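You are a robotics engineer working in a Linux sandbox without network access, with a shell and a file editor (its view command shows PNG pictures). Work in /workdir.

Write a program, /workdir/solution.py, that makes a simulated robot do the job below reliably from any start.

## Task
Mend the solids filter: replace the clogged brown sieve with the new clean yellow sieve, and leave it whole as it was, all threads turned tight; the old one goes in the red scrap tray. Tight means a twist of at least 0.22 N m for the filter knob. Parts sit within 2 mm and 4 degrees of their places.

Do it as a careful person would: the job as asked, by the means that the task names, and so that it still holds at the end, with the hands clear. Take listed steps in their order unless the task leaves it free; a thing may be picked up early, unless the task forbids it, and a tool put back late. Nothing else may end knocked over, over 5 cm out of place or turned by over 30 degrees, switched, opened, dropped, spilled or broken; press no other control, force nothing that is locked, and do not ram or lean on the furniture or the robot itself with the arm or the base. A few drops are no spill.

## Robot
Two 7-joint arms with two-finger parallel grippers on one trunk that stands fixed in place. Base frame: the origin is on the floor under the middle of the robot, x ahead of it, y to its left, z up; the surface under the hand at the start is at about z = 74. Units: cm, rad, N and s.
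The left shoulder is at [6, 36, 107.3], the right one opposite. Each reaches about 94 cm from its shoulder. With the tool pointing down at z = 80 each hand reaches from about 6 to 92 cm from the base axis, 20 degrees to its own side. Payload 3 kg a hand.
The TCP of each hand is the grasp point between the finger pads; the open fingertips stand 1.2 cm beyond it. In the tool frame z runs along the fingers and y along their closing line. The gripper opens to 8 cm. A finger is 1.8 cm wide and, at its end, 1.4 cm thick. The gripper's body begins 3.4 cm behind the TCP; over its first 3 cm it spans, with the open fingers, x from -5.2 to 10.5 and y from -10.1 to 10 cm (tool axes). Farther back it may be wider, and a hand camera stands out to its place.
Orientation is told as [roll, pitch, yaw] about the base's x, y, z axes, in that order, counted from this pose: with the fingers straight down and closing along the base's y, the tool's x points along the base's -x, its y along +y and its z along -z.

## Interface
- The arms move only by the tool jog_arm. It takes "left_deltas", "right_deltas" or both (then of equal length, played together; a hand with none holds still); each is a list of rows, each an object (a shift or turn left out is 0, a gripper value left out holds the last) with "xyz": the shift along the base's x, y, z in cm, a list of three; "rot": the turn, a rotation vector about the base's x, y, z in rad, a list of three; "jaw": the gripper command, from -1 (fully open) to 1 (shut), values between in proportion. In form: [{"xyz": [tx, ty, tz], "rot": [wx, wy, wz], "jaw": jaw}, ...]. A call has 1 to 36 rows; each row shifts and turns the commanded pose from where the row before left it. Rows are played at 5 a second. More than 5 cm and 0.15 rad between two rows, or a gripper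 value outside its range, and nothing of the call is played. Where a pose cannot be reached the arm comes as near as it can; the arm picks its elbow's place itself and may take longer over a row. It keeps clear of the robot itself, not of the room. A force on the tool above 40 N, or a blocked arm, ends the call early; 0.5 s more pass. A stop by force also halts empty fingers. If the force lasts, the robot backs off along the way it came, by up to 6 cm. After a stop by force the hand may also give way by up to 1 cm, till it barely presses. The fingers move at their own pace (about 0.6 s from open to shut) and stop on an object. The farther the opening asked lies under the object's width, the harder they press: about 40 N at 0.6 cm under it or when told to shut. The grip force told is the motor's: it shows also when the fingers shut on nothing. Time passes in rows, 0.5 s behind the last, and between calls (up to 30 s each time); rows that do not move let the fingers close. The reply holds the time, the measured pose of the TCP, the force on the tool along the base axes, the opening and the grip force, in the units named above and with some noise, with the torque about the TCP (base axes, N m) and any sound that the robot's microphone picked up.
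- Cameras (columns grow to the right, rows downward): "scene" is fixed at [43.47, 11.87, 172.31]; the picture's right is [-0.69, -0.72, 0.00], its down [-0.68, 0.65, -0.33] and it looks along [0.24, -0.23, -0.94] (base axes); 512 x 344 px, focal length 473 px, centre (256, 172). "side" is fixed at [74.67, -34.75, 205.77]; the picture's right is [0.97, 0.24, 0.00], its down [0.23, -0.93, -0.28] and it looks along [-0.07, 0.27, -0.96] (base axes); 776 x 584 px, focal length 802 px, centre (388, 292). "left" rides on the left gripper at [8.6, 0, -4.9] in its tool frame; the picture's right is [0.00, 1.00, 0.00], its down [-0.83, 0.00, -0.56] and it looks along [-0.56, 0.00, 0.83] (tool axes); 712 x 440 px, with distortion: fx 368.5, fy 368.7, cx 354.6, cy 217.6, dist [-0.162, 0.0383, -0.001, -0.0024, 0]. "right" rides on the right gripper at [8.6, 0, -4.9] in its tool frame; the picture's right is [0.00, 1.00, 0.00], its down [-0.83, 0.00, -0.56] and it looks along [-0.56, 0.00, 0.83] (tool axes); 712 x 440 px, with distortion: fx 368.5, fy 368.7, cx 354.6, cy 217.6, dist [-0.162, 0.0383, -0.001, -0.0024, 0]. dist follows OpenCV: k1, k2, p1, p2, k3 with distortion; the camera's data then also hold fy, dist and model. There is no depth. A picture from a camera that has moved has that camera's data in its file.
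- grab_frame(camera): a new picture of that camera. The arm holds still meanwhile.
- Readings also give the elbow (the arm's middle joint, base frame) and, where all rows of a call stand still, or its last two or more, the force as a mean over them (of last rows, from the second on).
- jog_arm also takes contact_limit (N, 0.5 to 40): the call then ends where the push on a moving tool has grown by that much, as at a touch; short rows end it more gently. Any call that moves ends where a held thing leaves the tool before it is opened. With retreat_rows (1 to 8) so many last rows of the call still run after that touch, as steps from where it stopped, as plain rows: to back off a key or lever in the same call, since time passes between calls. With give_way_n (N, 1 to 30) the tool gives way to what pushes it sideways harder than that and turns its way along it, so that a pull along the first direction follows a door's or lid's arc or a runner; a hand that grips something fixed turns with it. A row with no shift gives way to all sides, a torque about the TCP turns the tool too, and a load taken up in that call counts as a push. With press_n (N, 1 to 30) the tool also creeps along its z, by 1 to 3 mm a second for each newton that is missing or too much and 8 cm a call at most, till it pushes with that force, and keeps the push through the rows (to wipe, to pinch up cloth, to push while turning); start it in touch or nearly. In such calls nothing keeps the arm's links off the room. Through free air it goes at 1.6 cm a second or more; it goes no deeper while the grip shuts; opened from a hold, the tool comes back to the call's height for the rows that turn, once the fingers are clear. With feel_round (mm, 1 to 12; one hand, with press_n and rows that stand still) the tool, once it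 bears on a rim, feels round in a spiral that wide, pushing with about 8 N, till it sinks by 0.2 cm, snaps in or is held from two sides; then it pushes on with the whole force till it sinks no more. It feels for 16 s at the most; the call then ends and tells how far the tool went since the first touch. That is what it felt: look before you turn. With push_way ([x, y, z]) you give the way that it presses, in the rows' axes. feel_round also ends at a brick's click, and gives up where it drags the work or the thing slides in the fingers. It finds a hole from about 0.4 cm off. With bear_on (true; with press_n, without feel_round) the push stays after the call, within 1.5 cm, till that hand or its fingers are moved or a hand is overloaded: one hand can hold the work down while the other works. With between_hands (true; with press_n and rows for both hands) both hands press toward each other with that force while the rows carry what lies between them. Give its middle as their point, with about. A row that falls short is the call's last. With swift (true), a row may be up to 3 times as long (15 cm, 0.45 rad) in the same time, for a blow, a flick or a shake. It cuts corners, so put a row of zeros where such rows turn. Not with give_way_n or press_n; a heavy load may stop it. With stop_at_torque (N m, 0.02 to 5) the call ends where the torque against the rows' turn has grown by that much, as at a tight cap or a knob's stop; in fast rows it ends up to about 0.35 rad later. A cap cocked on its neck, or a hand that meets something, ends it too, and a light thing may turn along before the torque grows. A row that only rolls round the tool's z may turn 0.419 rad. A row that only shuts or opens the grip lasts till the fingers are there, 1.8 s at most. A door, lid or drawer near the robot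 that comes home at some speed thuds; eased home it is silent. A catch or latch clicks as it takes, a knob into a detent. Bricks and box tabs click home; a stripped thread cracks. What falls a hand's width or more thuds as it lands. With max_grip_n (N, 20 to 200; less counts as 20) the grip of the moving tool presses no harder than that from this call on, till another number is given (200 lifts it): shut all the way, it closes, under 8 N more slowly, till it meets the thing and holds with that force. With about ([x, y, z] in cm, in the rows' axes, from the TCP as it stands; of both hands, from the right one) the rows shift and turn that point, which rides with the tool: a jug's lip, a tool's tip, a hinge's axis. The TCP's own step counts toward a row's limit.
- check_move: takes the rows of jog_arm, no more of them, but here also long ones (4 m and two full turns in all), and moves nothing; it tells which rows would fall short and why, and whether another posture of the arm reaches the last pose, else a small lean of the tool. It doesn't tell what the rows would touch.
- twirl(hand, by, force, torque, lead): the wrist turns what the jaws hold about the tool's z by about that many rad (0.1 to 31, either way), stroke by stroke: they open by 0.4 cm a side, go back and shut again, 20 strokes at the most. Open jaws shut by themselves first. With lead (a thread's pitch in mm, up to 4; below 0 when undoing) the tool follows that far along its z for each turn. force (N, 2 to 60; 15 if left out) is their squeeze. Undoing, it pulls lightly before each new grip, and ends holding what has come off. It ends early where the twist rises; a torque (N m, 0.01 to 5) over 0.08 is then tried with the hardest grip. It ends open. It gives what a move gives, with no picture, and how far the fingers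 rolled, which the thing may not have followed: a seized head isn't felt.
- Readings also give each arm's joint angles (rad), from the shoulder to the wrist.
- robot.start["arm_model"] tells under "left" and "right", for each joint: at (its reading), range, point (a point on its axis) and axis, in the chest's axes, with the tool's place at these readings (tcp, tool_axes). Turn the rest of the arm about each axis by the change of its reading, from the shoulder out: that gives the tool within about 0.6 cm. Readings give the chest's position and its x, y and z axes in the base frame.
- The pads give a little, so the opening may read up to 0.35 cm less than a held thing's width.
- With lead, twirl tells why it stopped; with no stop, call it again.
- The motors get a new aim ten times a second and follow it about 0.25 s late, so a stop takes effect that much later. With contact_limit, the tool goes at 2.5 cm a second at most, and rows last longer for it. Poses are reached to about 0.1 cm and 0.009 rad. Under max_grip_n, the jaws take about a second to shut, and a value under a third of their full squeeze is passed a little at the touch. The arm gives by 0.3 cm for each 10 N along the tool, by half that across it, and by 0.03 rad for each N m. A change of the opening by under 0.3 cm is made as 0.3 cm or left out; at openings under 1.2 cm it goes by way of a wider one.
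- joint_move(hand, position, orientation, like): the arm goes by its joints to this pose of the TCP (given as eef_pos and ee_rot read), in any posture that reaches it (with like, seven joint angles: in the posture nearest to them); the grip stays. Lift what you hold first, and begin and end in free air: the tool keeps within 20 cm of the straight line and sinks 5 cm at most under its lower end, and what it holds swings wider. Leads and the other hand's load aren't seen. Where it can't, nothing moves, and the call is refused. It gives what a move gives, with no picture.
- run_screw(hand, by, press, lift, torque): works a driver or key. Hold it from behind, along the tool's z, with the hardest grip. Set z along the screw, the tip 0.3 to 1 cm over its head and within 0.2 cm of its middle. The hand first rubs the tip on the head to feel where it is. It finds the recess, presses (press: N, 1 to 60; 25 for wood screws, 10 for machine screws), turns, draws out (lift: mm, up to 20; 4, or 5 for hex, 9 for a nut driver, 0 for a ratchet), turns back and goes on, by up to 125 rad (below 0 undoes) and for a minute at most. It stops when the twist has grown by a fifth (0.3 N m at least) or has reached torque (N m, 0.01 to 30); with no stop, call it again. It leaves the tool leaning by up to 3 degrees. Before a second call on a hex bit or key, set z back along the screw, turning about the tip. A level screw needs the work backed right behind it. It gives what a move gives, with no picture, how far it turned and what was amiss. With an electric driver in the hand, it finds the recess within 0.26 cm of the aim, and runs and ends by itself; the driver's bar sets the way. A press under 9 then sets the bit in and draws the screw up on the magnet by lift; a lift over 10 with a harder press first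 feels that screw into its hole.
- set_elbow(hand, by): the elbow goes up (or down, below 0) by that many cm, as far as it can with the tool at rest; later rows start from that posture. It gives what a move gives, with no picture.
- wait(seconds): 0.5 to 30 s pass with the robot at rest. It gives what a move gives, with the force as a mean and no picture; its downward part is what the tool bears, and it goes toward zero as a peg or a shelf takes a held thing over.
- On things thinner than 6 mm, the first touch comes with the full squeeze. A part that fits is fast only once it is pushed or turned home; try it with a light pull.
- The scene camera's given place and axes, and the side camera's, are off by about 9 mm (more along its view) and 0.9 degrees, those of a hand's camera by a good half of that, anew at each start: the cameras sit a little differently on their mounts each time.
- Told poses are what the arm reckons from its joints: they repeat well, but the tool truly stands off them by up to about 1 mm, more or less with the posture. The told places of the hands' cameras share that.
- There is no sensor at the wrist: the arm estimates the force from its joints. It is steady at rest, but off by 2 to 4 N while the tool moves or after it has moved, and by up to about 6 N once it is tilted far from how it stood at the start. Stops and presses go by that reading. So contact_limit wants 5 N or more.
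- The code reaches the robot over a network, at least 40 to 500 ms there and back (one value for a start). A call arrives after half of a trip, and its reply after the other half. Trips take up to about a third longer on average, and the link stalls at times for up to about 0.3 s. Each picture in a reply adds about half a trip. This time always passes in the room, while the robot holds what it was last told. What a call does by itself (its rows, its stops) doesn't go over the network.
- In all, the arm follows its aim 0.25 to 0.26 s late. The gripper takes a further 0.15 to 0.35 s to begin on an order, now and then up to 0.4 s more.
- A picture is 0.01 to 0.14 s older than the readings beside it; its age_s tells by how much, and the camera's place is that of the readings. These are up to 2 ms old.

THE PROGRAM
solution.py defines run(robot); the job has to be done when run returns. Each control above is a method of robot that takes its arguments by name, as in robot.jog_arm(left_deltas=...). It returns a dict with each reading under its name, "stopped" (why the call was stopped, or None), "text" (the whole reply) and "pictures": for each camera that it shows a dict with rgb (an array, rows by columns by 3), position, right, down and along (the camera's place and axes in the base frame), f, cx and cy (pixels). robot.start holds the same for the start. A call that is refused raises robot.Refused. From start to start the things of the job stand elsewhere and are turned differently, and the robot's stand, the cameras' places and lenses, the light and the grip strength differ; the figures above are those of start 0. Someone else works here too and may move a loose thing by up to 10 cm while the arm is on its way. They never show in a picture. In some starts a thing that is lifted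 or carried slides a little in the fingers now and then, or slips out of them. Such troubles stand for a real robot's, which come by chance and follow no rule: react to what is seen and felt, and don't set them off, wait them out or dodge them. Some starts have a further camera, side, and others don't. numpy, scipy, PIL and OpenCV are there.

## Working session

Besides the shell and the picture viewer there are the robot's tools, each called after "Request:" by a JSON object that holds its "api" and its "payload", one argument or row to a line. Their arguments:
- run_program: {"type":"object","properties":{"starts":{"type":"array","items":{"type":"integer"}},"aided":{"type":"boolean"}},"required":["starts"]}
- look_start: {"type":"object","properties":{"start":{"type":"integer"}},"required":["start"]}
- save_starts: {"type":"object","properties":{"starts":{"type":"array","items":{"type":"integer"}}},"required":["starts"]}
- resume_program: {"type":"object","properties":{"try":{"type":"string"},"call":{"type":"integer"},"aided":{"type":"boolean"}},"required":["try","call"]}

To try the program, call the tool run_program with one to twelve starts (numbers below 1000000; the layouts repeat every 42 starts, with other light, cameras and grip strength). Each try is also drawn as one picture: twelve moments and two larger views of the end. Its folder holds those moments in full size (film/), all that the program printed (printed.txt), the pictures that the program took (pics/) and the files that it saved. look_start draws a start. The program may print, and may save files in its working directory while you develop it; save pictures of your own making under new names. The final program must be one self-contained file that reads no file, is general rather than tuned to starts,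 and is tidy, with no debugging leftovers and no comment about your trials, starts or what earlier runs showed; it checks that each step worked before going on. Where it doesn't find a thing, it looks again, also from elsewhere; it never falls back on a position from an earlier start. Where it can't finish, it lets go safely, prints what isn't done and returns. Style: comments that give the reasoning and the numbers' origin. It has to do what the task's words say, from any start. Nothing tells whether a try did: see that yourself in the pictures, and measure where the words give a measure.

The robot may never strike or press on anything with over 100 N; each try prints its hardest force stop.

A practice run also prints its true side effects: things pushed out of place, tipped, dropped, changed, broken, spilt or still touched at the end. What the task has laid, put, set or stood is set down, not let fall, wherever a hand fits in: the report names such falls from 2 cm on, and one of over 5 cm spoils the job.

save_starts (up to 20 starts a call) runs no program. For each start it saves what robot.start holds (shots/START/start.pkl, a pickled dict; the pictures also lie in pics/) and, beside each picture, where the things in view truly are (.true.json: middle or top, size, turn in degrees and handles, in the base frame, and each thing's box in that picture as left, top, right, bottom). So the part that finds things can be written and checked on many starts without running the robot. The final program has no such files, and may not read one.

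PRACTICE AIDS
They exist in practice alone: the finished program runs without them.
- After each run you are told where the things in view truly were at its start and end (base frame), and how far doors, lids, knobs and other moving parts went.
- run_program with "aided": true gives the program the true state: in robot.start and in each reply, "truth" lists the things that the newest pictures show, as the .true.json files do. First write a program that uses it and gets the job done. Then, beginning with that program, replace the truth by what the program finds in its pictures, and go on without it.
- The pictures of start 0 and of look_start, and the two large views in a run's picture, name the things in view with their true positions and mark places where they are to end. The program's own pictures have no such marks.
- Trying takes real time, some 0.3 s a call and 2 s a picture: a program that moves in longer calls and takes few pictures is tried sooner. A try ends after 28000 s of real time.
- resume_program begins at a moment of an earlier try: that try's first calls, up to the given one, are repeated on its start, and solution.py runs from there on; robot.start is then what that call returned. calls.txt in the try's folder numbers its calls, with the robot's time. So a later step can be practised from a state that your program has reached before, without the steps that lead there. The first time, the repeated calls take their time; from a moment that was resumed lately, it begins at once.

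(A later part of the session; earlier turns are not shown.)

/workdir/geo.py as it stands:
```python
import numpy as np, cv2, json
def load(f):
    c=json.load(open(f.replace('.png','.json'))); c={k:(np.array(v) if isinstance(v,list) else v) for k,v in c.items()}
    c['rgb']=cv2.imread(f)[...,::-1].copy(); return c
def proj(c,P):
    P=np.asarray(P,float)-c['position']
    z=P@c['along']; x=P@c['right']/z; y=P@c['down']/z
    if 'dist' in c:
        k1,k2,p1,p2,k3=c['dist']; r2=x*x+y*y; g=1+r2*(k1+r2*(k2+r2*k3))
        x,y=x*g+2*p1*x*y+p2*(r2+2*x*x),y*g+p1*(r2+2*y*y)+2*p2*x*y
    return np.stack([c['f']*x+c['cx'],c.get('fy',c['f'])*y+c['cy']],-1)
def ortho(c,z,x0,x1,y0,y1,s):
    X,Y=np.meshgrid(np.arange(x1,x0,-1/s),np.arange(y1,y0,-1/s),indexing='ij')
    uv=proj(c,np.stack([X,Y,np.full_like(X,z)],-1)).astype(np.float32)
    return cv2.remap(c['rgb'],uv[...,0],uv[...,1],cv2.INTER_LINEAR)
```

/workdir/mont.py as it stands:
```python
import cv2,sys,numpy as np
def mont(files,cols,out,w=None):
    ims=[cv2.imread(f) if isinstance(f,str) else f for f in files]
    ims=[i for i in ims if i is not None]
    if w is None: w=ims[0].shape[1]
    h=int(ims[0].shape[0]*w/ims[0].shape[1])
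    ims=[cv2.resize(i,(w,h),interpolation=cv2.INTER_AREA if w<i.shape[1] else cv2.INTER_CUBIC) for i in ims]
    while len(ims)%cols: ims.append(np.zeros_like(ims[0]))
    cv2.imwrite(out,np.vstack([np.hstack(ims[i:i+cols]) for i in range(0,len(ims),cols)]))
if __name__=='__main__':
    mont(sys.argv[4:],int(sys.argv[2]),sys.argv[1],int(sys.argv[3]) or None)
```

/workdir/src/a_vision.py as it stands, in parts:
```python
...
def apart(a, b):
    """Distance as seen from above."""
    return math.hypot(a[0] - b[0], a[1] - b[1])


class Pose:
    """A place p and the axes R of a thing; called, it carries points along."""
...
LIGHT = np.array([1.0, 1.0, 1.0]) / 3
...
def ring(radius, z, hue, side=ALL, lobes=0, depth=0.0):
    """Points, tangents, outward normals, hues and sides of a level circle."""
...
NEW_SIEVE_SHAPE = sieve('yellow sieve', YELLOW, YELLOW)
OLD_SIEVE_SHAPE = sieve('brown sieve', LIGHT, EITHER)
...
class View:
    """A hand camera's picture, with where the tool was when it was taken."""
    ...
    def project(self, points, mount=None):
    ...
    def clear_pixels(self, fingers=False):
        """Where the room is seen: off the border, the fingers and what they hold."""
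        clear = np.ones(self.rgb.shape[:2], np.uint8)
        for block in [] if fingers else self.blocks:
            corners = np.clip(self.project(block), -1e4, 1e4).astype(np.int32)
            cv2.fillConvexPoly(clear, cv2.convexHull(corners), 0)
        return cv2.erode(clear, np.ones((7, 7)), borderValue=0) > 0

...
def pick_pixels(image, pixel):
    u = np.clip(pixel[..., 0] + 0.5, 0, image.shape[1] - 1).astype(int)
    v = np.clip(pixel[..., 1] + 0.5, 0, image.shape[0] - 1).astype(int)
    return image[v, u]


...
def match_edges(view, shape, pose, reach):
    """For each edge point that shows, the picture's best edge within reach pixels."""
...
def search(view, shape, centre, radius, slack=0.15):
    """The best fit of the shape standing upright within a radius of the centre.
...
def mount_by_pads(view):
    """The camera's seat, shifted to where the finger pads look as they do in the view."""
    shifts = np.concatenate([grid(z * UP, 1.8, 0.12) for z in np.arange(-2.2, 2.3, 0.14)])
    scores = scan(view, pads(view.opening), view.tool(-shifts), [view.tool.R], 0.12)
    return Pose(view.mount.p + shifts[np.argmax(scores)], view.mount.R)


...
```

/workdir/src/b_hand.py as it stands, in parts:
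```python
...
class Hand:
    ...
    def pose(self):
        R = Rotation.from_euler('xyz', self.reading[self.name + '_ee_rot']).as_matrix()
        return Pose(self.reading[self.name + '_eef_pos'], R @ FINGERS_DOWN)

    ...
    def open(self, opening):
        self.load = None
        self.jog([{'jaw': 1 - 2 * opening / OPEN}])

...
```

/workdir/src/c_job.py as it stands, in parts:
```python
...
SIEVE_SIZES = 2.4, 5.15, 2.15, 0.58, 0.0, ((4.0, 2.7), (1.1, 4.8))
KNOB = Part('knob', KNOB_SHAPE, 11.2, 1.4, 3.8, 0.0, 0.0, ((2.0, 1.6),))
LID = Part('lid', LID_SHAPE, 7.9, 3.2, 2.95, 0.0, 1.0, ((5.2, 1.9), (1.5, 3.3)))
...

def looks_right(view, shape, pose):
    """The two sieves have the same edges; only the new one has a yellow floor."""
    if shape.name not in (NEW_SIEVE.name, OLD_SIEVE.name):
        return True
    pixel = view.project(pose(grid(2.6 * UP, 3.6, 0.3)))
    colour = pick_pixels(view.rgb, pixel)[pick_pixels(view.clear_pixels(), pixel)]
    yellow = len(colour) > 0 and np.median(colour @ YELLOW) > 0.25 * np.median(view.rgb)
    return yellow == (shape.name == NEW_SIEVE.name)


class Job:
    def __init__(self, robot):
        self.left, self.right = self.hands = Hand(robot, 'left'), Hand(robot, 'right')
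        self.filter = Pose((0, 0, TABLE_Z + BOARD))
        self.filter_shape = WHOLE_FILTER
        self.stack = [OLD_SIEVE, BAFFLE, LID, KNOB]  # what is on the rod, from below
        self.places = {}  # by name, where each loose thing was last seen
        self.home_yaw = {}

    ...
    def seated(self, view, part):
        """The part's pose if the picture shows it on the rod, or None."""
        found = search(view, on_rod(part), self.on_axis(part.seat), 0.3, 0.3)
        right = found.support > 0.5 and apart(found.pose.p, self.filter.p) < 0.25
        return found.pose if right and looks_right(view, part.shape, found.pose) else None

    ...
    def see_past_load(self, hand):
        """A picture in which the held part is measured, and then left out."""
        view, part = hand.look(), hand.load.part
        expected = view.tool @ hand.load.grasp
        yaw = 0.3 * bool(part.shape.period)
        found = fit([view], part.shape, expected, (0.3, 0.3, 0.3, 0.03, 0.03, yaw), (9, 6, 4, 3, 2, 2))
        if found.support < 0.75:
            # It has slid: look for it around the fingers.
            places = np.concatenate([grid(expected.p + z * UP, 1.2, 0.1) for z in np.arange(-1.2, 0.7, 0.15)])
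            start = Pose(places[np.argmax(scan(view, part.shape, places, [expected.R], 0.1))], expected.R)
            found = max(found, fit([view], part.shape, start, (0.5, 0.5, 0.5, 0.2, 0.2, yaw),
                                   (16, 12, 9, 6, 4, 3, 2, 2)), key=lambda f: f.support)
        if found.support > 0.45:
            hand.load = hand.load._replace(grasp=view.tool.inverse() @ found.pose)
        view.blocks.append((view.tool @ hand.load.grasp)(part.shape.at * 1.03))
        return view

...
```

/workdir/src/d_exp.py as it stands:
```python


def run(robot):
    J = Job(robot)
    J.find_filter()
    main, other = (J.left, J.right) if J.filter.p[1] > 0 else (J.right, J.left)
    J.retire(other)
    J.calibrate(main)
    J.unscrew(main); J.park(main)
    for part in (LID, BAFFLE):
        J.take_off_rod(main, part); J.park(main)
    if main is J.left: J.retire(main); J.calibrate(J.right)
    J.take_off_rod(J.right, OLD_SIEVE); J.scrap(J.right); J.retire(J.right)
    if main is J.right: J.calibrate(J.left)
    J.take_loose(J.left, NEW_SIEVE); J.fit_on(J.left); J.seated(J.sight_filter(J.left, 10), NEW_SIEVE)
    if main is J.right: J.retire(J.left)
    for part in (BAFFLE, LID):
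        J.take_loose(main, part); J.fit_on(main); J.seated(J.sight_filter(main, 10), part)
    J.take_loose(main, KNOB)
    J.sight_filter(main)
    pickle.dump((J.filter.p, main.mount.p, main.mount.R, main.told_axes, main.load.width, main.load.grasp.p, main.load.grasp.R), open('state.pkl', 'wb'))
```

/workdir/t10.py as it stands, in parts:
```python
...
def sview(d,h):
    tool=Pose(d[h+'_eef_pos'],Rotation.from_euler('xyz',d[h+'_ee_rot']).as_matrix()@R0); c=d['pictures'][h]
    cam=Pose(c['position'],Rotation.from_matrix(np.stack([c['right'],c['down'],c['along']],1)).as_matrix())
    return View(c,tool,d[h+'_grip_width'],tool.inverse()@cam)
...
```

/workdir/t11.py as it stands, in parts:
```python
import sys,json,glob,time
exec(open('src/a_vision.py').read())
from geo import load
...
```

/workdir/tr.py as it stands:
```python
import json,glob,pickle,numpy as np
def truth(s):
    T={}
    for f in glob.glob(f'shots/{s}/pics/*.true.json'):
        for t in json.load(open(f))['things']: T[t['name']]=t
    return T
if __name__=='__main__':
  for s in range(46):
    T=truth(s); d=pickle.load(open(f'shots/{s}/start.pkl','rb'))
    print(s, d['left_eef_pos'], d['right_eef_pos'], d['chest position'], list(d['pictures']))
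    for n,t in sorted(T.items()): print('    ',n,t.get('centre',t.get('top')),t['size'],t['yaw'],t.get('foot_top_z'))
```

```bash
cd /workdir && head -175 runs/012_start0/printed.txt | cut -c1-210; wc -l solution.py src/*
```

```text
   0.0 #0    > find_filter
   0.0 #0     search view filter [68.  0. 75.] 28 1.00 -> <[68.24 -1.83 74.84] y0.261 t0.000> s0.72 
   0.0 #0     search view filter [68.  0. 75.] 28 1.00 -> <[68.23 -1.62 74.35] y0.276 t0.000> s0.90 
   0.0 #0    > retire left
   5.4 #1    > calibrate right
   9.3 #5        TRUE clean yellow sieve [58.2, 18.1, 77.4] -152.0 0
   9.3 #5        TRUE blue baffle [68.1, -1.5, 83.1] -90.0 0
   9.3 #5        TRUE clear filter lid [68.1, -1.5, 84.5] -90.0 0
   9.3 #5        TRUE filter knob [68.1, -1.5, 87.0] -90.0 0
   9.3 #5        TRUE clogged brown sieve [68.1, -1.5, 79.8] -90.0 0
   9.3 #5        TRUE solids filter bowl [68.1, -1.5, 81.2] -90.0 0
   9.3 #5        TRUE red scrap tray [65.6, -25.0, 76.5] -90.0 0
  31.4 #25    search view25 filter [68.23 -1.62 74.35] 4 0.50 -> <[68.04 -1.37 75.16] y0.261 t0.000> s0.75 
  31.4 #25    calib <[68.05 -1.47 74.92] y0.265 t0.000> s0.89 6 [ 9.199 -0.038 -5.803]
  31.4 #25   > unscrew right
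  31.4 #25    > sight_filter right 10.00
  42.6 #31     search view31 filter [68.05 -1.47 74.92] 0.80 0.02 -> <[68.04 -1.48 74.91] y0.265 t0.000> s0.89 
  46.3 #33    roll 1.29 -> None | at [68.05, -1.51, 90.5] [0.004, 0.012, -1.304] F[-0.5, 4.3, -1.9] T[-0.42, -0.03, 0.03] w5.29
  51.8 #38    line_up <[68.04 -1.48 89.52] y0.000 t0.000> -> None | at [68.04, -1.5, 89.54] [0.004, 0.004, -1.304] F[-0.9, 3.7, 0.3] T[-0.28, -0.01, 0.02] w5.29
  53.8 #39    feel_to 87.52 0.40 8 -> False | at [68.04, -1.49, 87.49] [0.004, 0.004, -1.304] F[-0.8, 2.3, 0.7] T[-0.12, -0.09, 0.05] w5.29
  55.5 #40    shut -> None | at [68.05, -1.5, 87.46] [0.002, 0.003, -1.302] F[0.2, 3.1, 0.7] T[-0.18, -0.28, 0.09] w3.78
  58.9 #41    roll -5.14 -> None | at [68.05, -1.47, 87.6] [0.0, 0.0, -2.449] F[-1.0, 1.4, -0.4] T[-0.24, 0.17, -0.03] w3.67
  63.6 #43    roll 4.81 -> None | at [68.07, -1.45, 87.49] [-0.003, 0.002, -0.991] F[0.0, 3.0, -1.6] T[-0.24, 0.05, -0.01] w5.16
  66.8 #46    line_up <[68.04 -1.48 87.63] y0.000 t0.000> 0.08 -> None | at [68.06, -1.48, 87.6] [0.0, -0.003, -0.993] F[0.9, 2.1, -1.7] T[-0.12, 0.17, -0.03] w5.16
  68.6 #47    shut -> None | at [68.06, -1.48, 87.6] [0.0, -0.003, -0.991] F[0.8, 2.1, -1.6] T[-0.13, 0.16, -0.03] w3.78
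  71.7 #48    roll -4.85 -> None | at [68.02, -1.51, 87.68] [0.005, 0.003, -2.421] F[0.1, 0.2, 0.6] T[-0.41, 0.04, 0.06] w3.67
  76.0 #50    roll 4.82 -> None | at [68.09, -1.49, 87.61] [0.005, 0.0, -0.981] F[0.0, 4.6, 0.1] T[-0.46, -0.05, -0.01] w5.16
  79.4 #53    line_up <[68.04 -1.48 87.72] y0.000 t0.000> 0.08 -> None | at [67.99, -1.5, 87.68] [0.003, 0.0, -0.981] F[-0.4, 2.6, -1.9] T[-0.13, 0.07, 0.08] w5.16
  81.0 #54    shut -> None | at [68.06, -1.46, 87.72] [0.005, 0.0, -0.981] F[-0.5, 2.6, -0.4] T[-0.14, 0.14, 0.06] w3.78
  84.2 #55    roll -4.84 -> None | at [68.06, -1.48, 87.79] [-0.002, 0.003, -2.428] F[-1.1, 5.5, 1.5] T[-0.5, 0.02, -0.14] w3.75
  88.5 #57    roll 4.83 -> None | at [67.99, -1.5, 87.73] [0.0, 0.002, -0.988] F[-0.7, 2.5, 0.2] T[-0.28, -0.15, -0.08] w5.24
  90.6 #59    line_up <[68.04 -1.48 87.82] y0.000 t0.000> 0.08 -> None | at [68.09, -1.42, 87.83] [0.0, 0.002, -0.986] F[-0.8, 0.5, -1.3] T[0.0, -0.16, -0.06] w5.24
  92.2 #60    shut -> None | at [68.05, -1.43, 87.82] [0.0, 0.0, -0.986] F[0.8, 1.5, -1.6] T[-0.09, 0.0, -0.09] w3.86
  95.3 #61    roll -4.85 -> None | at [68.09, -1.46, 87.9] [0.002, 0.002, -2.415] F[-1.3, 2.6, 0.1] T[-0.27, -0.07, 0.04] w3.86
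  99.6 #63    roll 4.85 -> None | at [68.1, -1.51, 87.82] [0.005, 0.004, -0.99] F[0.0, 4.1, -1.5] T[-0.39, -0.06, 0.03] w5.16
 101.7 #65    line_up <[68.04 -1.48 87.92] y0.000 t0.000> 0.08 -> None | at [68.05, -1.54, 87.91] [-0.003, 0.0, -0.989] F[-0.4, 2.5, -1.5] T[-0.3, 0.09, 0.0] w5.16
 103.5 #66    shut -> None | at [68.09, -1.52, 87.89] [-0.003, 0.0, -0.989] F[1.1, 1.1, -1.5] T[-0.3, 0.0, -0.07] w3.94
 106.7 #67    roll -4.85 -> None | at [67.99, -1.5, 87.98] [0.0, 0.0, -2.417] F[0.1, 4.9, 0.2] T[-0.24, 0.02, -0.04] w3.94
 111.1 #69    roll 4.84 -> None | at [68.01, -1.44, 87.96] [0.005, -0.005, -0.988] F[0.6, 4.3, -0.4] T[-0.47, 0.16, -0.04] w5.24
 113.2 #71    line_up <[68.04 -1.48 88.01] y0.000 t0.000> 0.08 -> None | at [68.08, -1.51, 87.98] [0.002, 0.002, -0.984] F[-1.0, 3.4, -1.2] T[-0.24, -0.01, -0.03] w5.24
 115.2 #72    shut -> None | at [68.08, -1.51, 88.0] [0.002, 0.002, -0.984] F[-1.1, 3.4, -1.2] T[-0.24, -0.03, -0.03] w3.92
 118.3 #73    roll -4.84 -> None | at [68.0, -1.5, 88.09] [0.0, 0.002, -2.421] F[-0.6, 4.2, -1.4] T[-0.27, 0.15, 0.01] w3.92
 122.6 #75    roll 4.85 -> None | at [68.09, -1.53, 88.0] [0.002, 0.005, -0.991] F[-2.1, 1.8, -0.4] T[-0.1, -0.18, 0.01] w5.21
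 124.7 #77    line_up <[68.04 -1.48 88.11] y0.000 t0.000> 0.08 -> None | at [68.05, -1.49, 88.14] [0.002, 0.004, -0.991] F[1.4, 1.9, -0.5] T[-0.12, 0.14, 0.05] w5.21
 126.3 #78    shut -> None | at [68.07, -1.48, 88.13] [0.002, 0.004, -0.991] F[1.3, 2.3, -0.9] T[-0.18, 0.13, 0.05] w3.83
 129.4 #79    roll -4.85 -> None | at [68.02, -1.5, 88.22] [-0.004, 0.0, -2.422] F[0.2, 1.7, -1.6] T[-0.22, 0.14, 0.1] w3.83
 131.2 #80    feel_to 88.90 0.15 7 -> True | at [68.03, -1.49, 88.22] [-0.004, 0.0, -2.422] F[-0.1, 3.0, -3.8] T[-0.17, 0.0, -0.05] w3.83
 135.5 #82    roll 4.85 -> None | at [68.06, -1.52, 88.27] [-0.005, 0.007, -0.993] F[0.6, 1.9, -0.9] T[-0.14, -0.06, 0.07] w5.24
 137.7 #84    line_up <[68.04 -1.48 88.2 ] y0.000 t0.000> 0.08 -> None | at [68.02, -1.47, 88.26] [-0.004, -0.002, -0.993] F[0.7, 2.5, -0.9] T[-0.18, -0.05, -0.05] w5.24
 139.4 #85    shut -> None | at [68.05, -1.44, 88.27] [-0.004, -0.004, -0.993] F[1.3, 3.6, -1.1] T[-0.22, -0.02, -0.08] w3.67
 142.6 #86    roll -4.85 -> None | at [68.04, -1.44, 88.35] [0.009, 0.0, -2.422] F[2.3, -0.2, 0.7] T[0.02, -0.02, -0.05] w3.67
 144.3 #87    feel_to 89.00 0.15 7 -> False | at [68.0, -1.43, 88.89] [0.009, -0.002, -2.428] F[-1.0, 1.3, -2.7] T[-0.08, -0.03, 0.08] w3.67
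 144.3 #87    > draw_off right
 145.4 #88     feel_to 89.82 0.50 20 -> False | at [68.0, -1.48, 89.88] [0.009, -0.002, -2.428] F[-1.0, 4.2, -2.1] T[-0.44, 0.08, -0.15] w3.67
 145.4 #88   > park right
 154.1 #93        TRUE clean yellow sieve [58.2, 18.1, 77.4] -151.0 0
 154.1 #93        TRUE blue baffle [68.1, -1.5, 83.1] -89.0 0
 154.1 #93        TRUE clear filter lid [68.1, -1.5, 84.5] -89.0 0
 154.1 #93        TRUE filter knob [46.3, -1.4, 93.8] 112.0 1
 154.1 #93        TRUE clogged brown sieve [68.1, -1.5, 79.8] -89.0 0
 154.1 #93        TRUE solids filter bowl [68.1, -1.5, 81.2] -89.0 0
 154.1 #93    see_past_load right -> view93 grasp [-0.008 -0.003  1.99 ] part <[46.19 -1.4  92.97] y2.218 t0.015> up [-0.015  0.003] s0.99
 154.1 #93    is_bare view93 [46.04 -1.48 73.92] 3.00 -> True 
 157.6 #96        TRUE filter knob [46.1, -1.5, 76.3] 113.0 1
 157.6 #96    see_past_load right -> view96 grasp [-0.036  0.001  2.436] part <[46.05 -1.53 75.49] y2.233 t0.005> up [-0.005 -0.002] s0.96
 160.3 #98     feel_to 76.76 0.40 7 -> False | at [46.01, -1.49, 76.78] [0.0, 0.021, 0.002] F[0.4, 1.2, -1.8] T[-0.12, 0.08, -0.03] w3.62
 162.3 #99     feel_to 75.96 0.12 5 -> True | at [46.03, -1.47, 76.42] [0.0, 0.021, 0.002] F[1.1, 1.0, -1.3] T[-0.11, 0.09, -0.08] w3.62
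 164.6 #101   stand_down right <[46.04 -1.47 76.36] y0.220 t0.014> -> True 
 164.6 #101  > take_off_rod right lid
 164.6 #101   > sight_filter right 10.00
 170.4 #107       TRUE filter knob [46.1, -1.5, 74.8] 113.0 0
 170.4 #107    search view107 bowl with its lid [68.04 -1.48 74.92] 0.80 0.02 -> <[68.07 -1.43 74.94] y0.000 t0.000> s0.80 
 170.4 #107    search view107 lid [68.07 -1.43 82.82] 0.30 0.30 -> <[68.05 -1.42 82.8 ] y0.000 t0.000> s0.62 
 170.4 #107   seated view107 lid -> <[68.05 -1.42 82.8 ] y0.000 t0.000> 
 174.8 #110    line_up <[68.07 -1.43 88.23] y0.000 t0.000> 0.07 -> None | at [68.1, -1.44, 88.25] [-0.003, 0.003, -0.002] F[-1.6, 1.2, -0.7] T[-0.12, -0.18, 0.1] w4.7
 177.1 #111    feel_to 86.02 0.30 7 -> False | at [68.06, -1.42, 85.98] [-0.003, 0.005, -0.002] F[-0.7, 2.0, 0.1] T[-0.17, -0.19, -0.01] w4.7
 179.1 #112    shut -> None | at [68.05, -1.43, 85.98] [-0.005, 0.005, -0.002] F[-0.2, 2.4, 0.1] T[-0.2, -0.16, 0.0] w2.97
 179.1 #112   close_on right lid <[68.07 -1.43 82.82] y0.000 t0.000> <[68.07 -1.43 86.02] y0.000 t0.000> -> True 
 179.1 #112   > draw_off right
 182.2 #113    feel_to 91.62 0.50 20 -> False | at [68.07, -1.41, 91.56] [-0.005, 0.005, -0.002] F[-0.2, 1.9, -1.5] T[-0.24, -0.07, -0.05] w2.97
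 182.2 #113  > park right
 187.4 #118       TRUE clear filter lid [46.1, -13.4, 93.5] -89.0 1
 187.4 #118   see_past_load right -> view118 grasp [0.039 0.011 3.13 ] part <[ 46.08 -13.36  91.87] y0.007 t0.008> up [-0.001 -0.008] s0.82
 187.4 #118   is_bare view118 [ 46.07 -13.43  73.92] 6.20 -> True 
 191.4 #121       TRUE clear filter lid [46.1, -13.4, 77.5] -89.0 0
 191.4 #121   see_past_load right -> view121 grasp [0.052 0.015 3.129] part <[ 45.96 -13.44  75.88] y0.006 t0.009> up [ 0.007 -0.005] s0.83
 194.1 #123    feel_to 77.45 0.40 7 -> False | at [46.13, -13.4, 77.42] [-0.012, -0.011, -0.002] F[-0.4, 2.5, -1.8] T[-0.23, -0.08, 0.01] w2.97
 196.1 #124    feel_to 76.65 0.12 5 -> True | at [46.16, -13.39, 77.13] [-0.009, -0.009, 0.0] F[0.0, 0.8, -1.4] T[-0.14, 0.08, 0.06] w2.97
 198.6 #126   stand_down right <[ 46.1  -13.42  77.05] y-1.531 t0.010> -> True 
 198.6 #126  > take_off_rod right baffle
 198.6 #126   > sight_filter right 10.00
 204.4 #132       TRUE clear filter lid [46.1, -13.5, 75.6] -89.0 0
 204.4 #132    search view132 open bowl [68.07 -1.43 74.92] 0.80 0.02 -> <[68.06 -1.48 74.94] y0.000 t0.000> s0.92 
 204.4 #132    search view132 baffle [68.06 -1.48 82.12] 0.30 0.30 -> <[68.08 -1.45 82.11] y0.015 t0.000> s0.80 
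 204.4 #132   seated view132 baffle -> <[68.08 -1.45 82.11] y0.015 t0.000> 
 215.7 #141    line_up <[68.06 -1.48 86.51] y0.000 t0.000> 0.07 -> None | at [68.07, -1.47, 86.52] [-0.003, -0.005, 0.005] F[-1.2, 2.0, -3.2] T[-0.14, -0.1, 0.06] w4.08
 218.1 #142    feel_to 84.32 0.30 7 -> False | at [68.07, -1.49, 84.29] [-0.003, -0.003, 0.005] F[0.5, 3.4, -1.9] T[-0.32, -0.07, 0.0] w4.08
 220.0 #143    shut -> None | at [68.07, -1.49, 84.31] [-0.003, -0.005, 0.005] F[0.5, 3.4, -1.9] T[-0.32, -0.06, 0.0] w2.32
 220.0 #143   close_on right baffle <[68.06 -1.48 82.12] y0.015 t0.000> <[68.06 -1.48 84.32] y0.000 t0.000> -> True 
 220.0 #143   > draw_off right
 223.3 #144    feel_to 90.62 0.50 20 -> False | at [68.04, -1.56, 90.76] [-0.003, -0.005, 0.005] F[0.0, 1.3, -2.9] T[-0.16, 0.1, 0.06] w2.32
 223.3 #144  > park right
 227.8 #149       TRUE blue baffle [46.1, 10.5, 93.7] -90.0 0
 227.8 #149   see_past_load right -> view149 grasp [0.033 0.001 2.149] part <[46.03 10.47 92.81] y0.003 t0.005> up [ 0.005 -0.001] s0.69
 227.8 #149   is_bare view149 [46.06 10.52 73.92] 5.10 -> True 
 231.3 #152       TRUE blue baffle [46.1, 10.5, 76.8] -90.0 0
 231.3 #152   see_past_load right -> view152 grasp [0.034 0.008 2.143] part <[46.08 10.51 75.91] y0.006 t0.004> up [ 0.002 -0.003] s0.73
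 234.4 #154    feel_to 76.47 0.40 7 -> False | at [46.06, 10.52, 76.43] [-0.002, -0.005, -0.002] F[-1.4, 2.2, -1.2] T[-0.15, -0.09, 0.04] w2.32
 236.4 #155    feel_to 75.67 0.12 5 -> True | at [46.07, 10.56, 76.14] [-0.002, -0.005, -0.002] F[0.0, 2.2, -0.6] T[-0.2, 0.1, 0.13] w2.32
 238.9 #157   stand_down right <[46.07 10.52 76.07] y-1.226 t0.009> -> True 
 238.9 #157  > take_off_rod right brown sieve
 238.9 #157   > sight_filter right 10.00
 249.7 #163       TRUE blue baffle [46.1, 10.6, 74.9] -90.0 0
 249.7 #163    search view163 open bowl [68.06 -1.48 74.92] 0.80 0.02 -> <[68.03 -1.49 74.95] y0.000 t0.000> s0.94 
 249.7 #163    search view163 brown sieve [68.03 -1.49 77.32] 0.30 0.30 -> <[68.03 -1.47 77.22] y0.000 t0.000> s0.91 
 249.7 #163   seated view163 brown sieve -> <[68.03 -1.47 77.22] y0.000 t0.000> 
 258.1 #169    line_up <[67.85 -1.58 84.67] y-2.634 t0.580> 0.07 -> None | at [67.87, -1.55, 84.72] [-0.003, 0.583, -2.632] F[0.1, 3.2, -2.4] T[-0.05, -0.09, -0.21] w2.81
 260.4 #170    feel_to 82.47 0.30 7 -> False | at [67.92, -1.58, 82.45] [-0.003, 0.583, -2.632] F[-0.6, 1.4, -2.1] T[-0.11, -0.07, -0.05] w2.81
 261.8 #171    shut -> None | at [67.91, -1.57, 82.46] [-0.003, 0.583, -2.632] F[-0.6, 1.5, -2.1] T[-0.12, -0.06, -0.05] w2.05
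 261.8 #171   close_on right brown sieve <[68.03 -1.49 77.32] y0.000 t0.000> <[67.85 -1.58 82.47] y-2.634 t0.580> -> True 
 261.8 #171   > draw_off right
 267.1 #172    feel_to 93.57 0.50 20 -> False | at [67.88, -1.55, 93.49] [-0.003, 0.583, -2.632] F[0.4, 1.4, -3.3] T[-0.05, -0.01, -0.09] w2.05
 267.1 #172  > scrap right
 267.1 #172   > locate right scrap tray 0 [74.92]
 272.6 #177        TRUE clogged brown sieve [49.2, -26.7, 95.6] -106.0 1
 272.6 #177    see_past_load right -> view177 grasp [-2.642  0.018  4.316] part <[ 49.18 -26.72  93.22] y-0.297 t0.015> up [0.009 0.011] s0.84
 272.6 #177    search view177 scrap tray [ 64.03 -23.49  74.92] 22.40 0.40 -> <[ 65.9  -24.95  74.92] y0.005 t0.000> s0.89 
 284.0 #181       TRUE clogged brown sieve [66.0, -25.0, 81.8] -108.0 0
 284.0 #181   see_past_load right -> view181 grasp [-2.624  0.014  4.298] part <[ 65.97 -24.95  79.44] y-0.334 t0.003> up [-0.001  0.002] s0.81
 284.0 #181   search view181 scrap tray [ 65.9  -24.95  74.92] 1.50 0.40 -> <[ 65.53 -24.98  74.97] y0.003 t0.000> s1.00 
 287.9 #183    feel_to 80.75 0.40 7 -> False | at [65.68, -24.96, 80.71] [-0.002, 0.59, -2.965] F[-0.9, 1.5, -1.6] T[-0.18, -0.08, -0.03] w2.05
 290.0 #184    feel_to 79.95 0.12 5 -> True | at [65.7, -24.91, 80.44] [-0.004, 0.59, -2.957] F[1.8, 2.3, -1.7] T[-0.24, -0.02, -0.09] w2.02
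 292.5 #186   stand_down right <[ 65.7  -25.    80.35] y-2.945 t0.590> -> True 
 292.5 #186  > retire right
 300.2 #188  > calibrate left
 305.1 #192      TRUE clogged brown sieve [65.9, -24.9, 77.8] -107.0 0
 326.9 #212   search view212 open bowl [68.03 -1.49 74.92] 4 0.50 -> <[68.08 -1.43 75.07] y0.000 t0.000> s0.91 
 326.9 #212   calib <[68.07 -1.48 74.96] y0.000 t0.000> s0.91 6 [ 8.269 -0.163 -4.354]
 326.9 #212  > take_loose left yellow sieve
 326.9 #212   > locate left yellow sieve 0.58 [73.96,74.96]
 334.1 #217    search view217 yellow sieve [64.07 20.52 73.96] 22.40 0.40 -> <[58.24 18.05 74.72] y0.000 t0.000> s0.89 
 340.8 #222   search view222 yellow sieve [58.2  18.09 73.96] 1.50 0.40 -> <[58.18 18.11 74.97] y0.000 t0.000> s0.95 
 340.8 #222   search view222 yellow sieve [58.2  18.09 74.96] 1.50 0.40 -> <[58.18 18.11 74.97] y0.000 t0.000> s0.95 
 340.8 #222   > locate left yellow sieve 0.58 [73.96,74.96]
 347.6 #228    search view228 yellow sieve [58.2  18.09 73.96] 12.80 0.40 -> <[58.19 18.13 74.94] y0.000 t0.000> s0.98 
 354.4 #234   search view234 yellow sieve [58.19 18.13 73.96] 1.50 0.40 -> <[58.19 18.11 74.95] y0.000 t0.000> s0.97 
 354.4 #234   search view234 yellow sieve [58.19 18.13 74.96] 1.50 0.40 -> <[58.19 18.11 74.95] y0.000 t0.000> s0.96 
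 354.4 #234   > locate left yellow sieve 0.58 [73.96,74.96]
 361.1 #240    search view240 yellow sieve [58.19 18.13 73.96] 12.80 0.40 -> <[58.2  18.13 74.93] y0.000 t0.000> s0.97 
 368.5 #246   search view246 yellow sieve [58.19 18.14 73.96] 1.50 0.40 -> <[58.19 18.11 75.  ] y0.000 t0.000> s0.97 
 368.5 #246   search view246 yellow sieve [58.19 18.14 74.96] 1.50 0.40 -> <[58.19 18.11 75.  ] y0.000 t0.000> s0.97 
 368.5 #246   > locate left yellow sieve 0.58 [73.96,74.96]
 375.0 #252    search view252 yellow sieve [58.19 18.14 73.96] 12.80 0.40 -> <[58.18 18.12 74.93] y0.000 t0.000> s0.99 
 382.4 #258   search view258 yellow sieve [58.17 18.13 73.96] 1.50 0.40 -> <[58.18 18.12 74.98] y0.000 t0.000> s0.95 
 382.4 #258   search view258 yellow sieve [58.17 18.13 74.96] 1.50 0.40 -> <[58.18 18.12 74.98] y0.000 t0.000> s0.94 
 382.4 #258   > locate left yellow sieve 0.58 [73.96,74.96]
 388.4 #264    search view264 yellow sieve [58.17 18.13 73.96] 12.80 0.40 -> <[58.21 18.13 74.96] y0.000 t0.000> s0.99 
 395.8 #270   search view270 yellow sieve [58.21 18.13 73.96] 1.50 0.40 -> <[58.19 18.11 74.99] y0.000 t0.000> s0.95 
 395.8 #270   search view270 yellow sieve [58.21 18.13 74.96] 1.50 0.40 -> <[58.19 18.11 75.  ] y0.000 t0.000> s0.95 
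 395.8 #270   > locate left yellow sieve 0.58 [73.96,74.96]
 402.1 #276    search view276 yellow sieve [58.21 18.13 73.96] 12.80 0.40 -> <[58.18 18.12 74.94] y0.000 t0.000> s0.98 
 408.8 #282   search view282 yellow sieve [58.18 18.12 73.96] 1.50 0.40 -> <[58.18 18.12 74.98] y0.000 t0.000> s0.95 
 408.8 #282   search view282 yellow sieve [58.18 18.12 74.96] 1.50 0.40 -> <[58.18 18.12 74.99] y0.000 t0.000> s0.96 
 408.8 #282   > locate left yellow sieve 0.58 [73.96,74.96]
 414.7 #288    search view288 yellow sieve [58.18 18.12 73.96] 12.80 0.40 -> <[58.21 18.11 74.96] y0.000 t0.000> s0.97 
 421.5 #294   search view294 yellow sieve [58.21 18.11 73.96] 1.50 0.40 -> <[58.18 18.1  74.99] y0.000 t0.000> s0.95 
 421.5 #294   search view294 yellow sieve [58.21 18.11 74.96] 1.50 0.40 -> <[58.18 18.1  74.99] y0.000 t0.000> s0.95 
 421.5 #294   > locate left yellow sieve 0.58 [73.96,74.96]
 429.6 #300    search view300 yellow sieve [58.21 18.11 73.96] 12.80 0.40 -> <[58.2  18.13 74.96] y0.000 t0.000> s0.98 
 436.3 #306   search view306 yellow sieve [58.19 18.13 73.96] 1.50 0.40 -> <[58.18 18.09 74.98] y0.000 t0.000> s0.94 
 436.3 #306   search view306 yellow sieve [58.19 18.13 74.96] 1.50 0.40 -> <[58.18 18.09 74.98] y0.000 t0.000> s0.94 
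 436.3 #306   > locate left yellow sieve 0.58 [73.96,74.96]
 442.2 #312    search view312 yellow sieve [58.19 18.13 73.96] 12.80 0.40 -> <[58.21 18.13 74.93] y0.000 t0.000> s0.98 
Traceback (most recent call last):
```

```bash
cd /workdir && P=runs/012_start0/pics; ls $P | head -50 | tr '\n' ' '; python3 mont.py v/a.png 3 660 $P/093_right.png $P/096_right.png $P/149_right.png $P/177_right.png $P/222_left.png $P/228_left.png
```

```text
000_left.json 000_left.png 000_right.json 000_right.png 000_scene.json 000_scene.png 000_side.json 000_side.png 006_right.json 006_right.png 011_right.json 011_right.png 016_right.json 016_right.png 021_right.json 021_right.png 025_right.json 025_right.png 030_right.json 030_right.png 037_right.json 037_right.png 116_right.json 116_right.png 119_right.json 119_right.png 131_right.json 131_right.png 144_right.json 144_right.png 147_right.json 147_right.png 160_right.json 160_right.png 179_right.json 179_right.png 182_right.json 182_right.png 194_right.json 194_right.png 210_right.json 210_right.png 215_right.json 215_right.png 227_left.json 227_left.png 231_left.json 231_left.png 235_left.json 235_left.png [ WARN:0@0.017] global loadsave.cpp:275 findDecoder imread_('runs/012_start0/pics/093_right.png'): can't open/read file: check file path/integrity
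[ WARN:0@0.017] global loadsave.cpp:275 findDecoder imread_('runs/012_start0/pics/096_right.png'): can't open/read file: check file path/integrity
[ WARN:0@0.017] global loadsave.cpp:275 findDecoder imread_('runs/012_start0/pics/149_right.png'): can't open/read file: check file path/integrity
[ WARN:0@0.017] global loadsave.cpp:275 findDecoder imread_('runs/012_start0/pics/177_right.png'): can't open/read file: check file path/integrity
[ WARN:0@0.017] global loadsave.cpp:275 findDecoder imread_('runs/012_start0/pics/222_left.png'): can't open/read file: check file path/integrity
[ WARN:0@0.017] global loadsave.cpp:275 findDecoder imread_('runs/012_start0/pics/228_left.png'): can't open/read file: check file path/integrity
Traceback (most recent call last):
  File "/workdir/mont.py", line 11, in <module>
    mont(sys.argv[4:],int(sys.argv[2]),sys.argv[1],int(sys.argv[3]) or None)
    ~~~~^^^^^^^^^^^^^^^^^^^^^^^^^^^^^^^^^^^^^^^^^^^^^^^^^^^^^^^^^^^^^^^^^^^^
  File "/workdir/mont.py", line 6, in mont
    h=int(ims[0].shape[0]*w/ims[0].shape[1])
          ~~~^^^
IndexError: list index out of range
```

View /workdir/v/a.png

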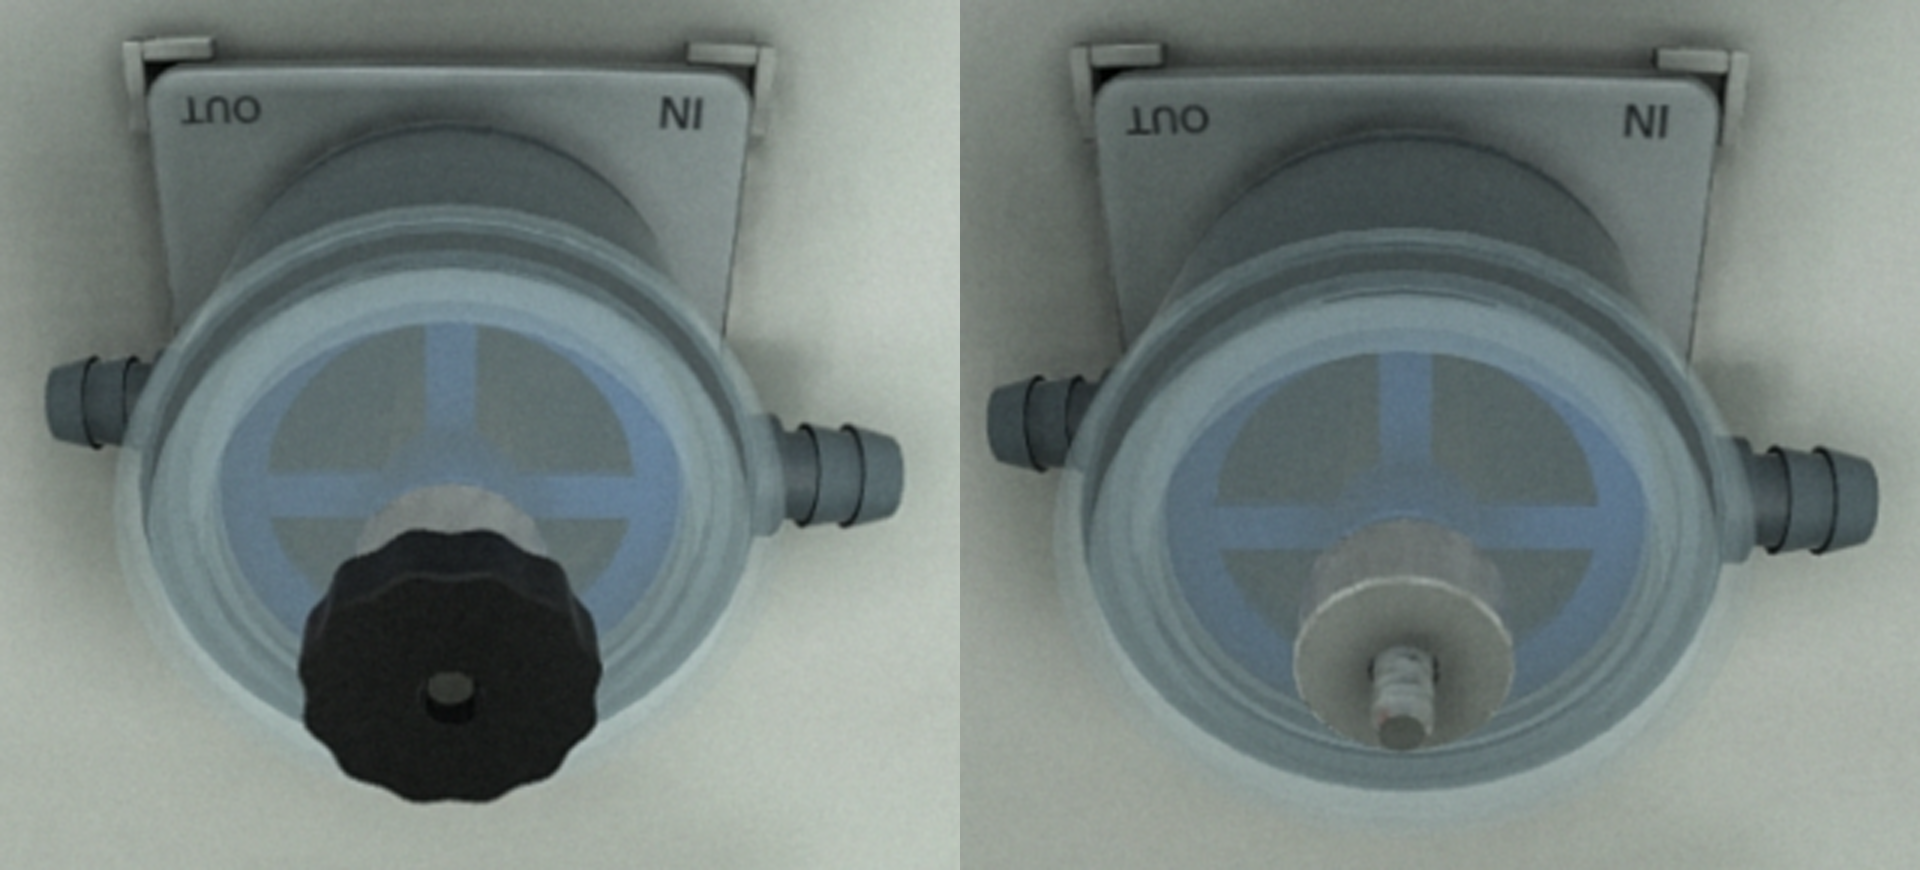

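```bash
cd /workdir && cat > rv.py <<'E'
import sys,glob,pickle,re,os
exec(''.join(open(f'/workdir/src/{n}.py').read() for n in ('a_vision','b_hand','c_job')))
from geo import load
from mont import mont
np.set_printoptions(precision=3,suppress=True,linewidth=200)
def rdir(r): return glob.glob(f'/workdir/runs/{int(r):03d}_*')[0]
def index(r):
    d=rdir(r); L=[]; f=open(d+'/views.pkl','rb')
    while True:
        try: L.append(pickle.load(f))
        except EOFError: break
    fs=sorted([x for x in glob.glob(d+'/pics/*.png') if re.search(r'\d_(left|right).png',x) and not os.path.basename(x).startswith('000')],key=lambda x:int(os.path.basename(x).split('_')[0]))[-len(L):]
    return {l[0]:(l,x) for l,x in zip(L,fs)}
def getview(r,n):
    l,f=index(r)[n]; v=View(load(f),Pose(l[2],l[3]),l[4],Pose(l[5],l[6])); v.load=l[7]; v.file=f; return v
def overlay(v,shape,pose,size=640):
    m=match_edges(v,shape,pose,2); uv=v.project(m.points); e=((uv-m.pixel)*m.normal).sum(1)
    lo=uv.min(0)-15; hi=uv.max(0)+15; c=(lo+hi)/2; k=size/max(hi-lo)
    im=cv2.warpAffine((255*(np.asarray(v.lens['rgb'])[...,::-1]/255.)**.7).astype('uint8'),np.array([[k,0,size/2-k*c[0]],[0,k,size/2-k*c[1]]]),(size,size),flags=cv2.INTER_CUBIC)
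    for q,ee,w in zip((uv-c)*k+size/2,e,m.weight): cv2.circle(im,(int(q[0]*16),int(q[1]*16)),24,(0,255,0) if w>.1 and abs(ee)<1 else (0,0,255),-1,cv2.LINE_AA,4)
    return im
if __name__=='__main__':
    ims=[]
    for a in sys.argv[1:]:
        if ':' in a: r,a=a.split(':')
        im=cv2.imread(index(r)[int(a)][1]); cv2.putText(im,f'{r}:{a}',(5,20),0,.7,(255,0,255),2); ims.append(im)
    mont(ims,min(3,len(ims)),'/workdir/v/a.png',660)
E
python3 rv.py 12:93 96 149 177 222 228
```

```text
(no output)
```

View /workdir/v/a.png

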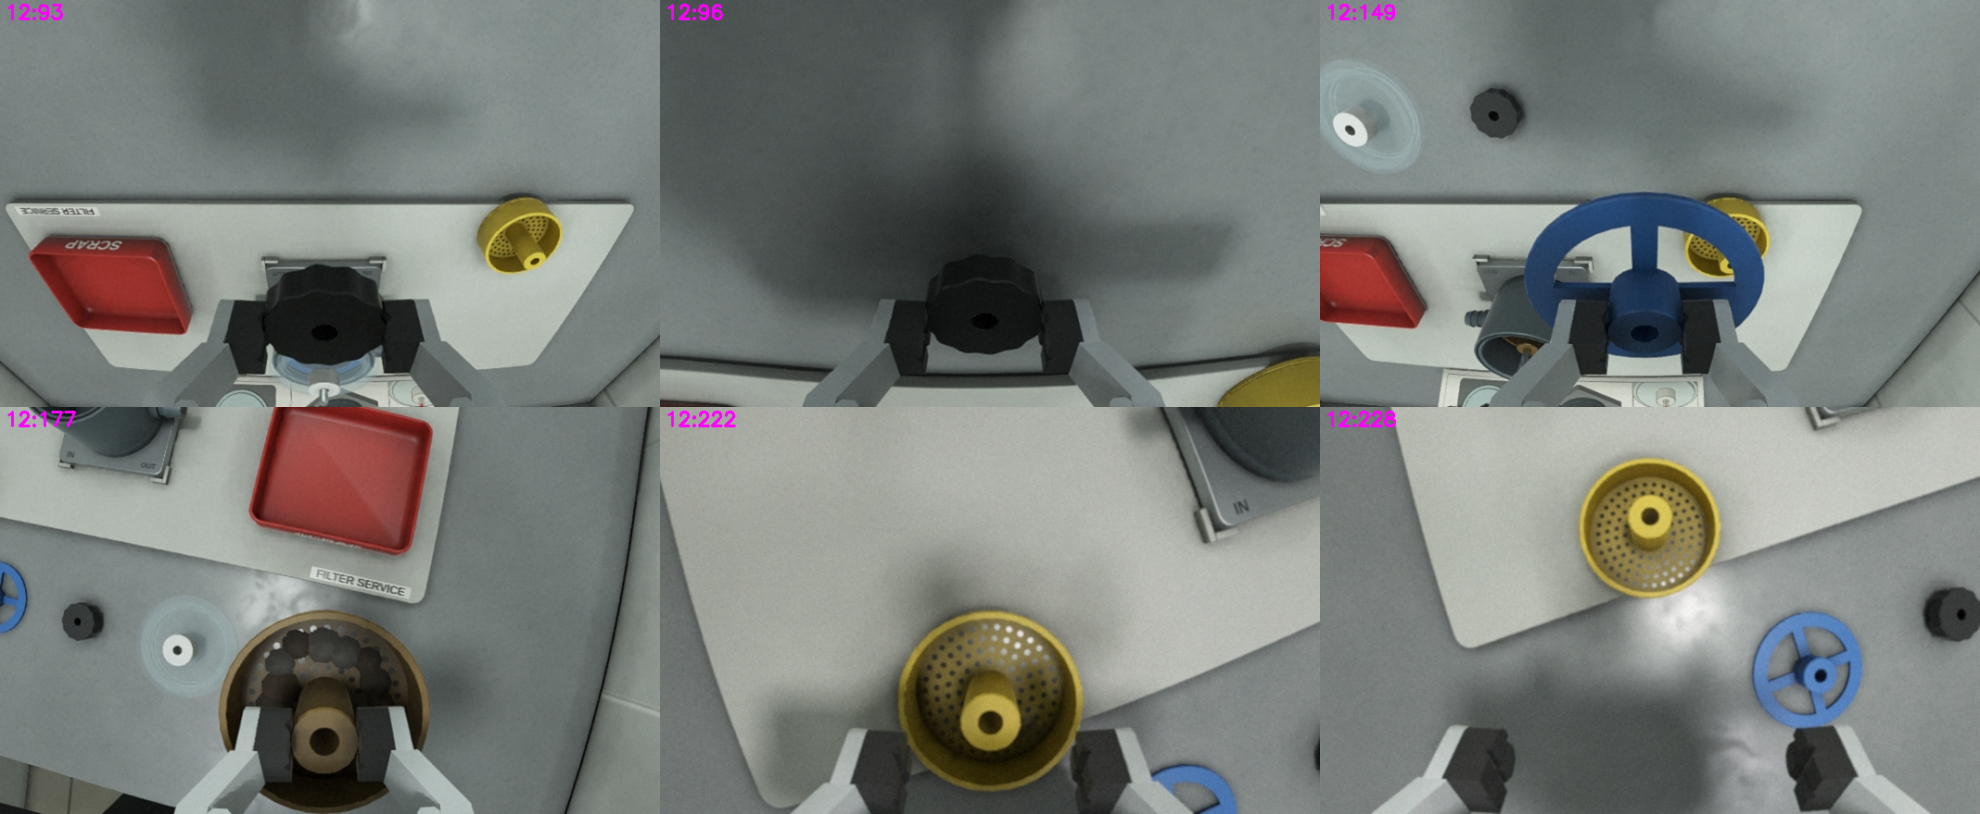

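```bash
cd /workdir && cat > t12.py <<'E'
from rv import *
from tr import truth
import t10
def feat(v,pose):
    pts=np.concatenate([ring(.75,4.8,LIGHT)[0],ring(3.83,2.62,LIGHT)[0]])
    px=v.project(pose(pts)); c=pick_pixels(v.rgb,px)[pick_pixels(v.clear_pixels(),px)]/np.median(v.rgb,axis=(0,1))
    c=np.median(c,0); return c, c[1]/c[0], (c[1]-c[2])/(c[0]-c[2]), c[2]/c[1]
for r,n,sh,p in [(12,222,NEW_SIEVE_SHAPE,[58.2,18.1,75]),(12,228,NEW_SIEVE_SHAPE,[58.2,18.1,75]),(12,163,OLD_SIEVE_SHAPE,[68.03,-1.47,77.3]),(12,177,OLD_SIEVE_SHAPE,[49.18,-26.72,93.22]),(12,181,OLD_SIEVE_SHAPE,[65.97,-24.95,79.44]),(12,192,OLD_SIEVE_SHAPE,[65.8,-24.9,75.4])]:
    v=getview(r,n); f=search(v,sh,np.array(p),1.,.3); print(r,n,sh.name,round(f.support,2),*[np.round(x,2) for x in feat(v,f.pose)])
for s in range(0,46,2):
    d=pickle.load(open(f'shots/{s}/start.pkl','rb')); T=truth(s); v=t10.sview(d,'left'); v.mount=mount_by_pads(v)
    f=search(v,NEW_SIEVE_SHAPE,np.array([*T['clean yellow sieve']['centre'][:2],75]),2,1); print(s,round(f.support,2),*[np.round(x,2) for x in feat(v,f.pose)])
E
export OMP_NUM_THREADS=1 OPENBLAS_NUM_THREADS=1; python3 t12.py
```

```text
12 222 yellow sieve 0.95 [1.   0.88 0.4 ] 0.87 0.79 0.45
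12 228 yellow sieve 0.97 [1.55 1.36 0.63] 0.88 0.8 0.47
12 163 brown sieve 0.85 [0.57 0.52 0.43] 0.92 0.64 0.84
12 177 brown sieve 0.85 [0.93 0.77 0.55] 0.83 0.58 0.71
12 181 brown sieve 0.8 [0.83 0.72 0.52] 0.87 0.66 0.72
12 192 brown sieve 0.97 [0.9  0.69 0.45] 0.77 0.54 0.65
0 0.77 [1.5  1.32 0.64] 0.88 0.79 0.48
2 0.65 [1.33 1.15 0.54] 0.86 0.77 0.47
4 0.73 [1.34 1.16 0.59] 0.86 0.76 0.51
6 1.0 [1.43 1.23 0.56] 0.86 0.77 0.46
8 0.72 [1.26 1.09 0.54] 0.87 0.77 0.49
10 0.67 [1.45 1.24 0.58] 0.86 0.76 0.47
12 0.89 [1.35 1.17 0.54] 0.87 0.78 0.47
14 0.71 [1.44 1.22 0.58] 0.85 0.75 0.48
16 0.97 [1.58 1.36 0.65] 0.86 0.76 0.48
18 0.82 [1.39 1.22 0.58] 0.88 0.79 0.48
20 0.96 [1.37 1.2  0.52] 0.87 0.8 0.43
22 0.69 [1.36 1.17 0.57] 0.87 0.77 0.48
24 0.7 [1.45 1.25 0.58] 0.86 0.77 0.46
26 0.99 [1.48 1.27 0.57] 0.86 0.77 0.45
28 0.67 [1.32 1.16 0.54] 0.88 0.79 0.47
30 0.77 [1.44 1.25 0.59] 0.87 0.78 0.47
32 0.74 [1.29 1.11 0.5 ] 0.85 0.76 0.45
34 0.61 [1.12 0.96 0.45] 0.86 0.77 0.47
36 0.73 [1.45 1.24 0.57] 0.85 0.76 0.46
38 0.98 [1.57 1.35 0.65] 0.86 0.77 0.48
40 0.86 [1.36 1.2  0.56] 0.88 0.79 0.47
42 0.97 [1.47 1.26 0.58] 0.86 0.77 0.46
44 0.68 [1.36 1.17 0.55] 0.86 0.76 0.47
```

```bash
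cd /workdir && python3 - <<'E'
s=open('src/c_job.py').read()
a=s.index('def looks_right'); b=s.index('class Job')
s=s[:a]+'''def looks_right(view, shape, pose):
    """The two sieves have the same edges, so their colour has to tell them apart.

    Against the picture's grey, the hub and rim have about 0.47 as much blue as
    green on the yellow one, and about 0.7 on the brown one.
    """
    if shape not in (NEW_SIEVE_SHAPE, OLD_SIEVE_SHAPE):
        return True
    points = np.concatenate([ring(0.75, 4.8, LIGHT)[0], ring(3.83, 2.62, LIGHT)[0]])
    colours = pick_pixels(view.rgb, view.project(pose(points))) / np.median(view.rgb, (0, 1))
    yellow = np.percentile(colours[:, 2] / (colours[:, 1] + 1e-3), 35) < 0.56
    return yellow == (shape is NEW_SIEVE_SHAPE)


'''+s[b:]
s=s.replace("return found.pose if right and looks_right(view, part.shape, found.pose) else None","return found.pose if right else None")
s=s.replace("KNOB_SHAPE, 11.2, 1.4,","KNOB_SHAPE, 11.2, 1.3,").replace("if found.support < 0.75:","if found.support < 0.65:")
open('src/c_job.py','w').write(s)
E
cat src/a_vision.py src/b_hand.py src/c_job.py src/d_exp.py dev.py > solution.py && python3 -c "import solution"
```

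```text
(no output)
```

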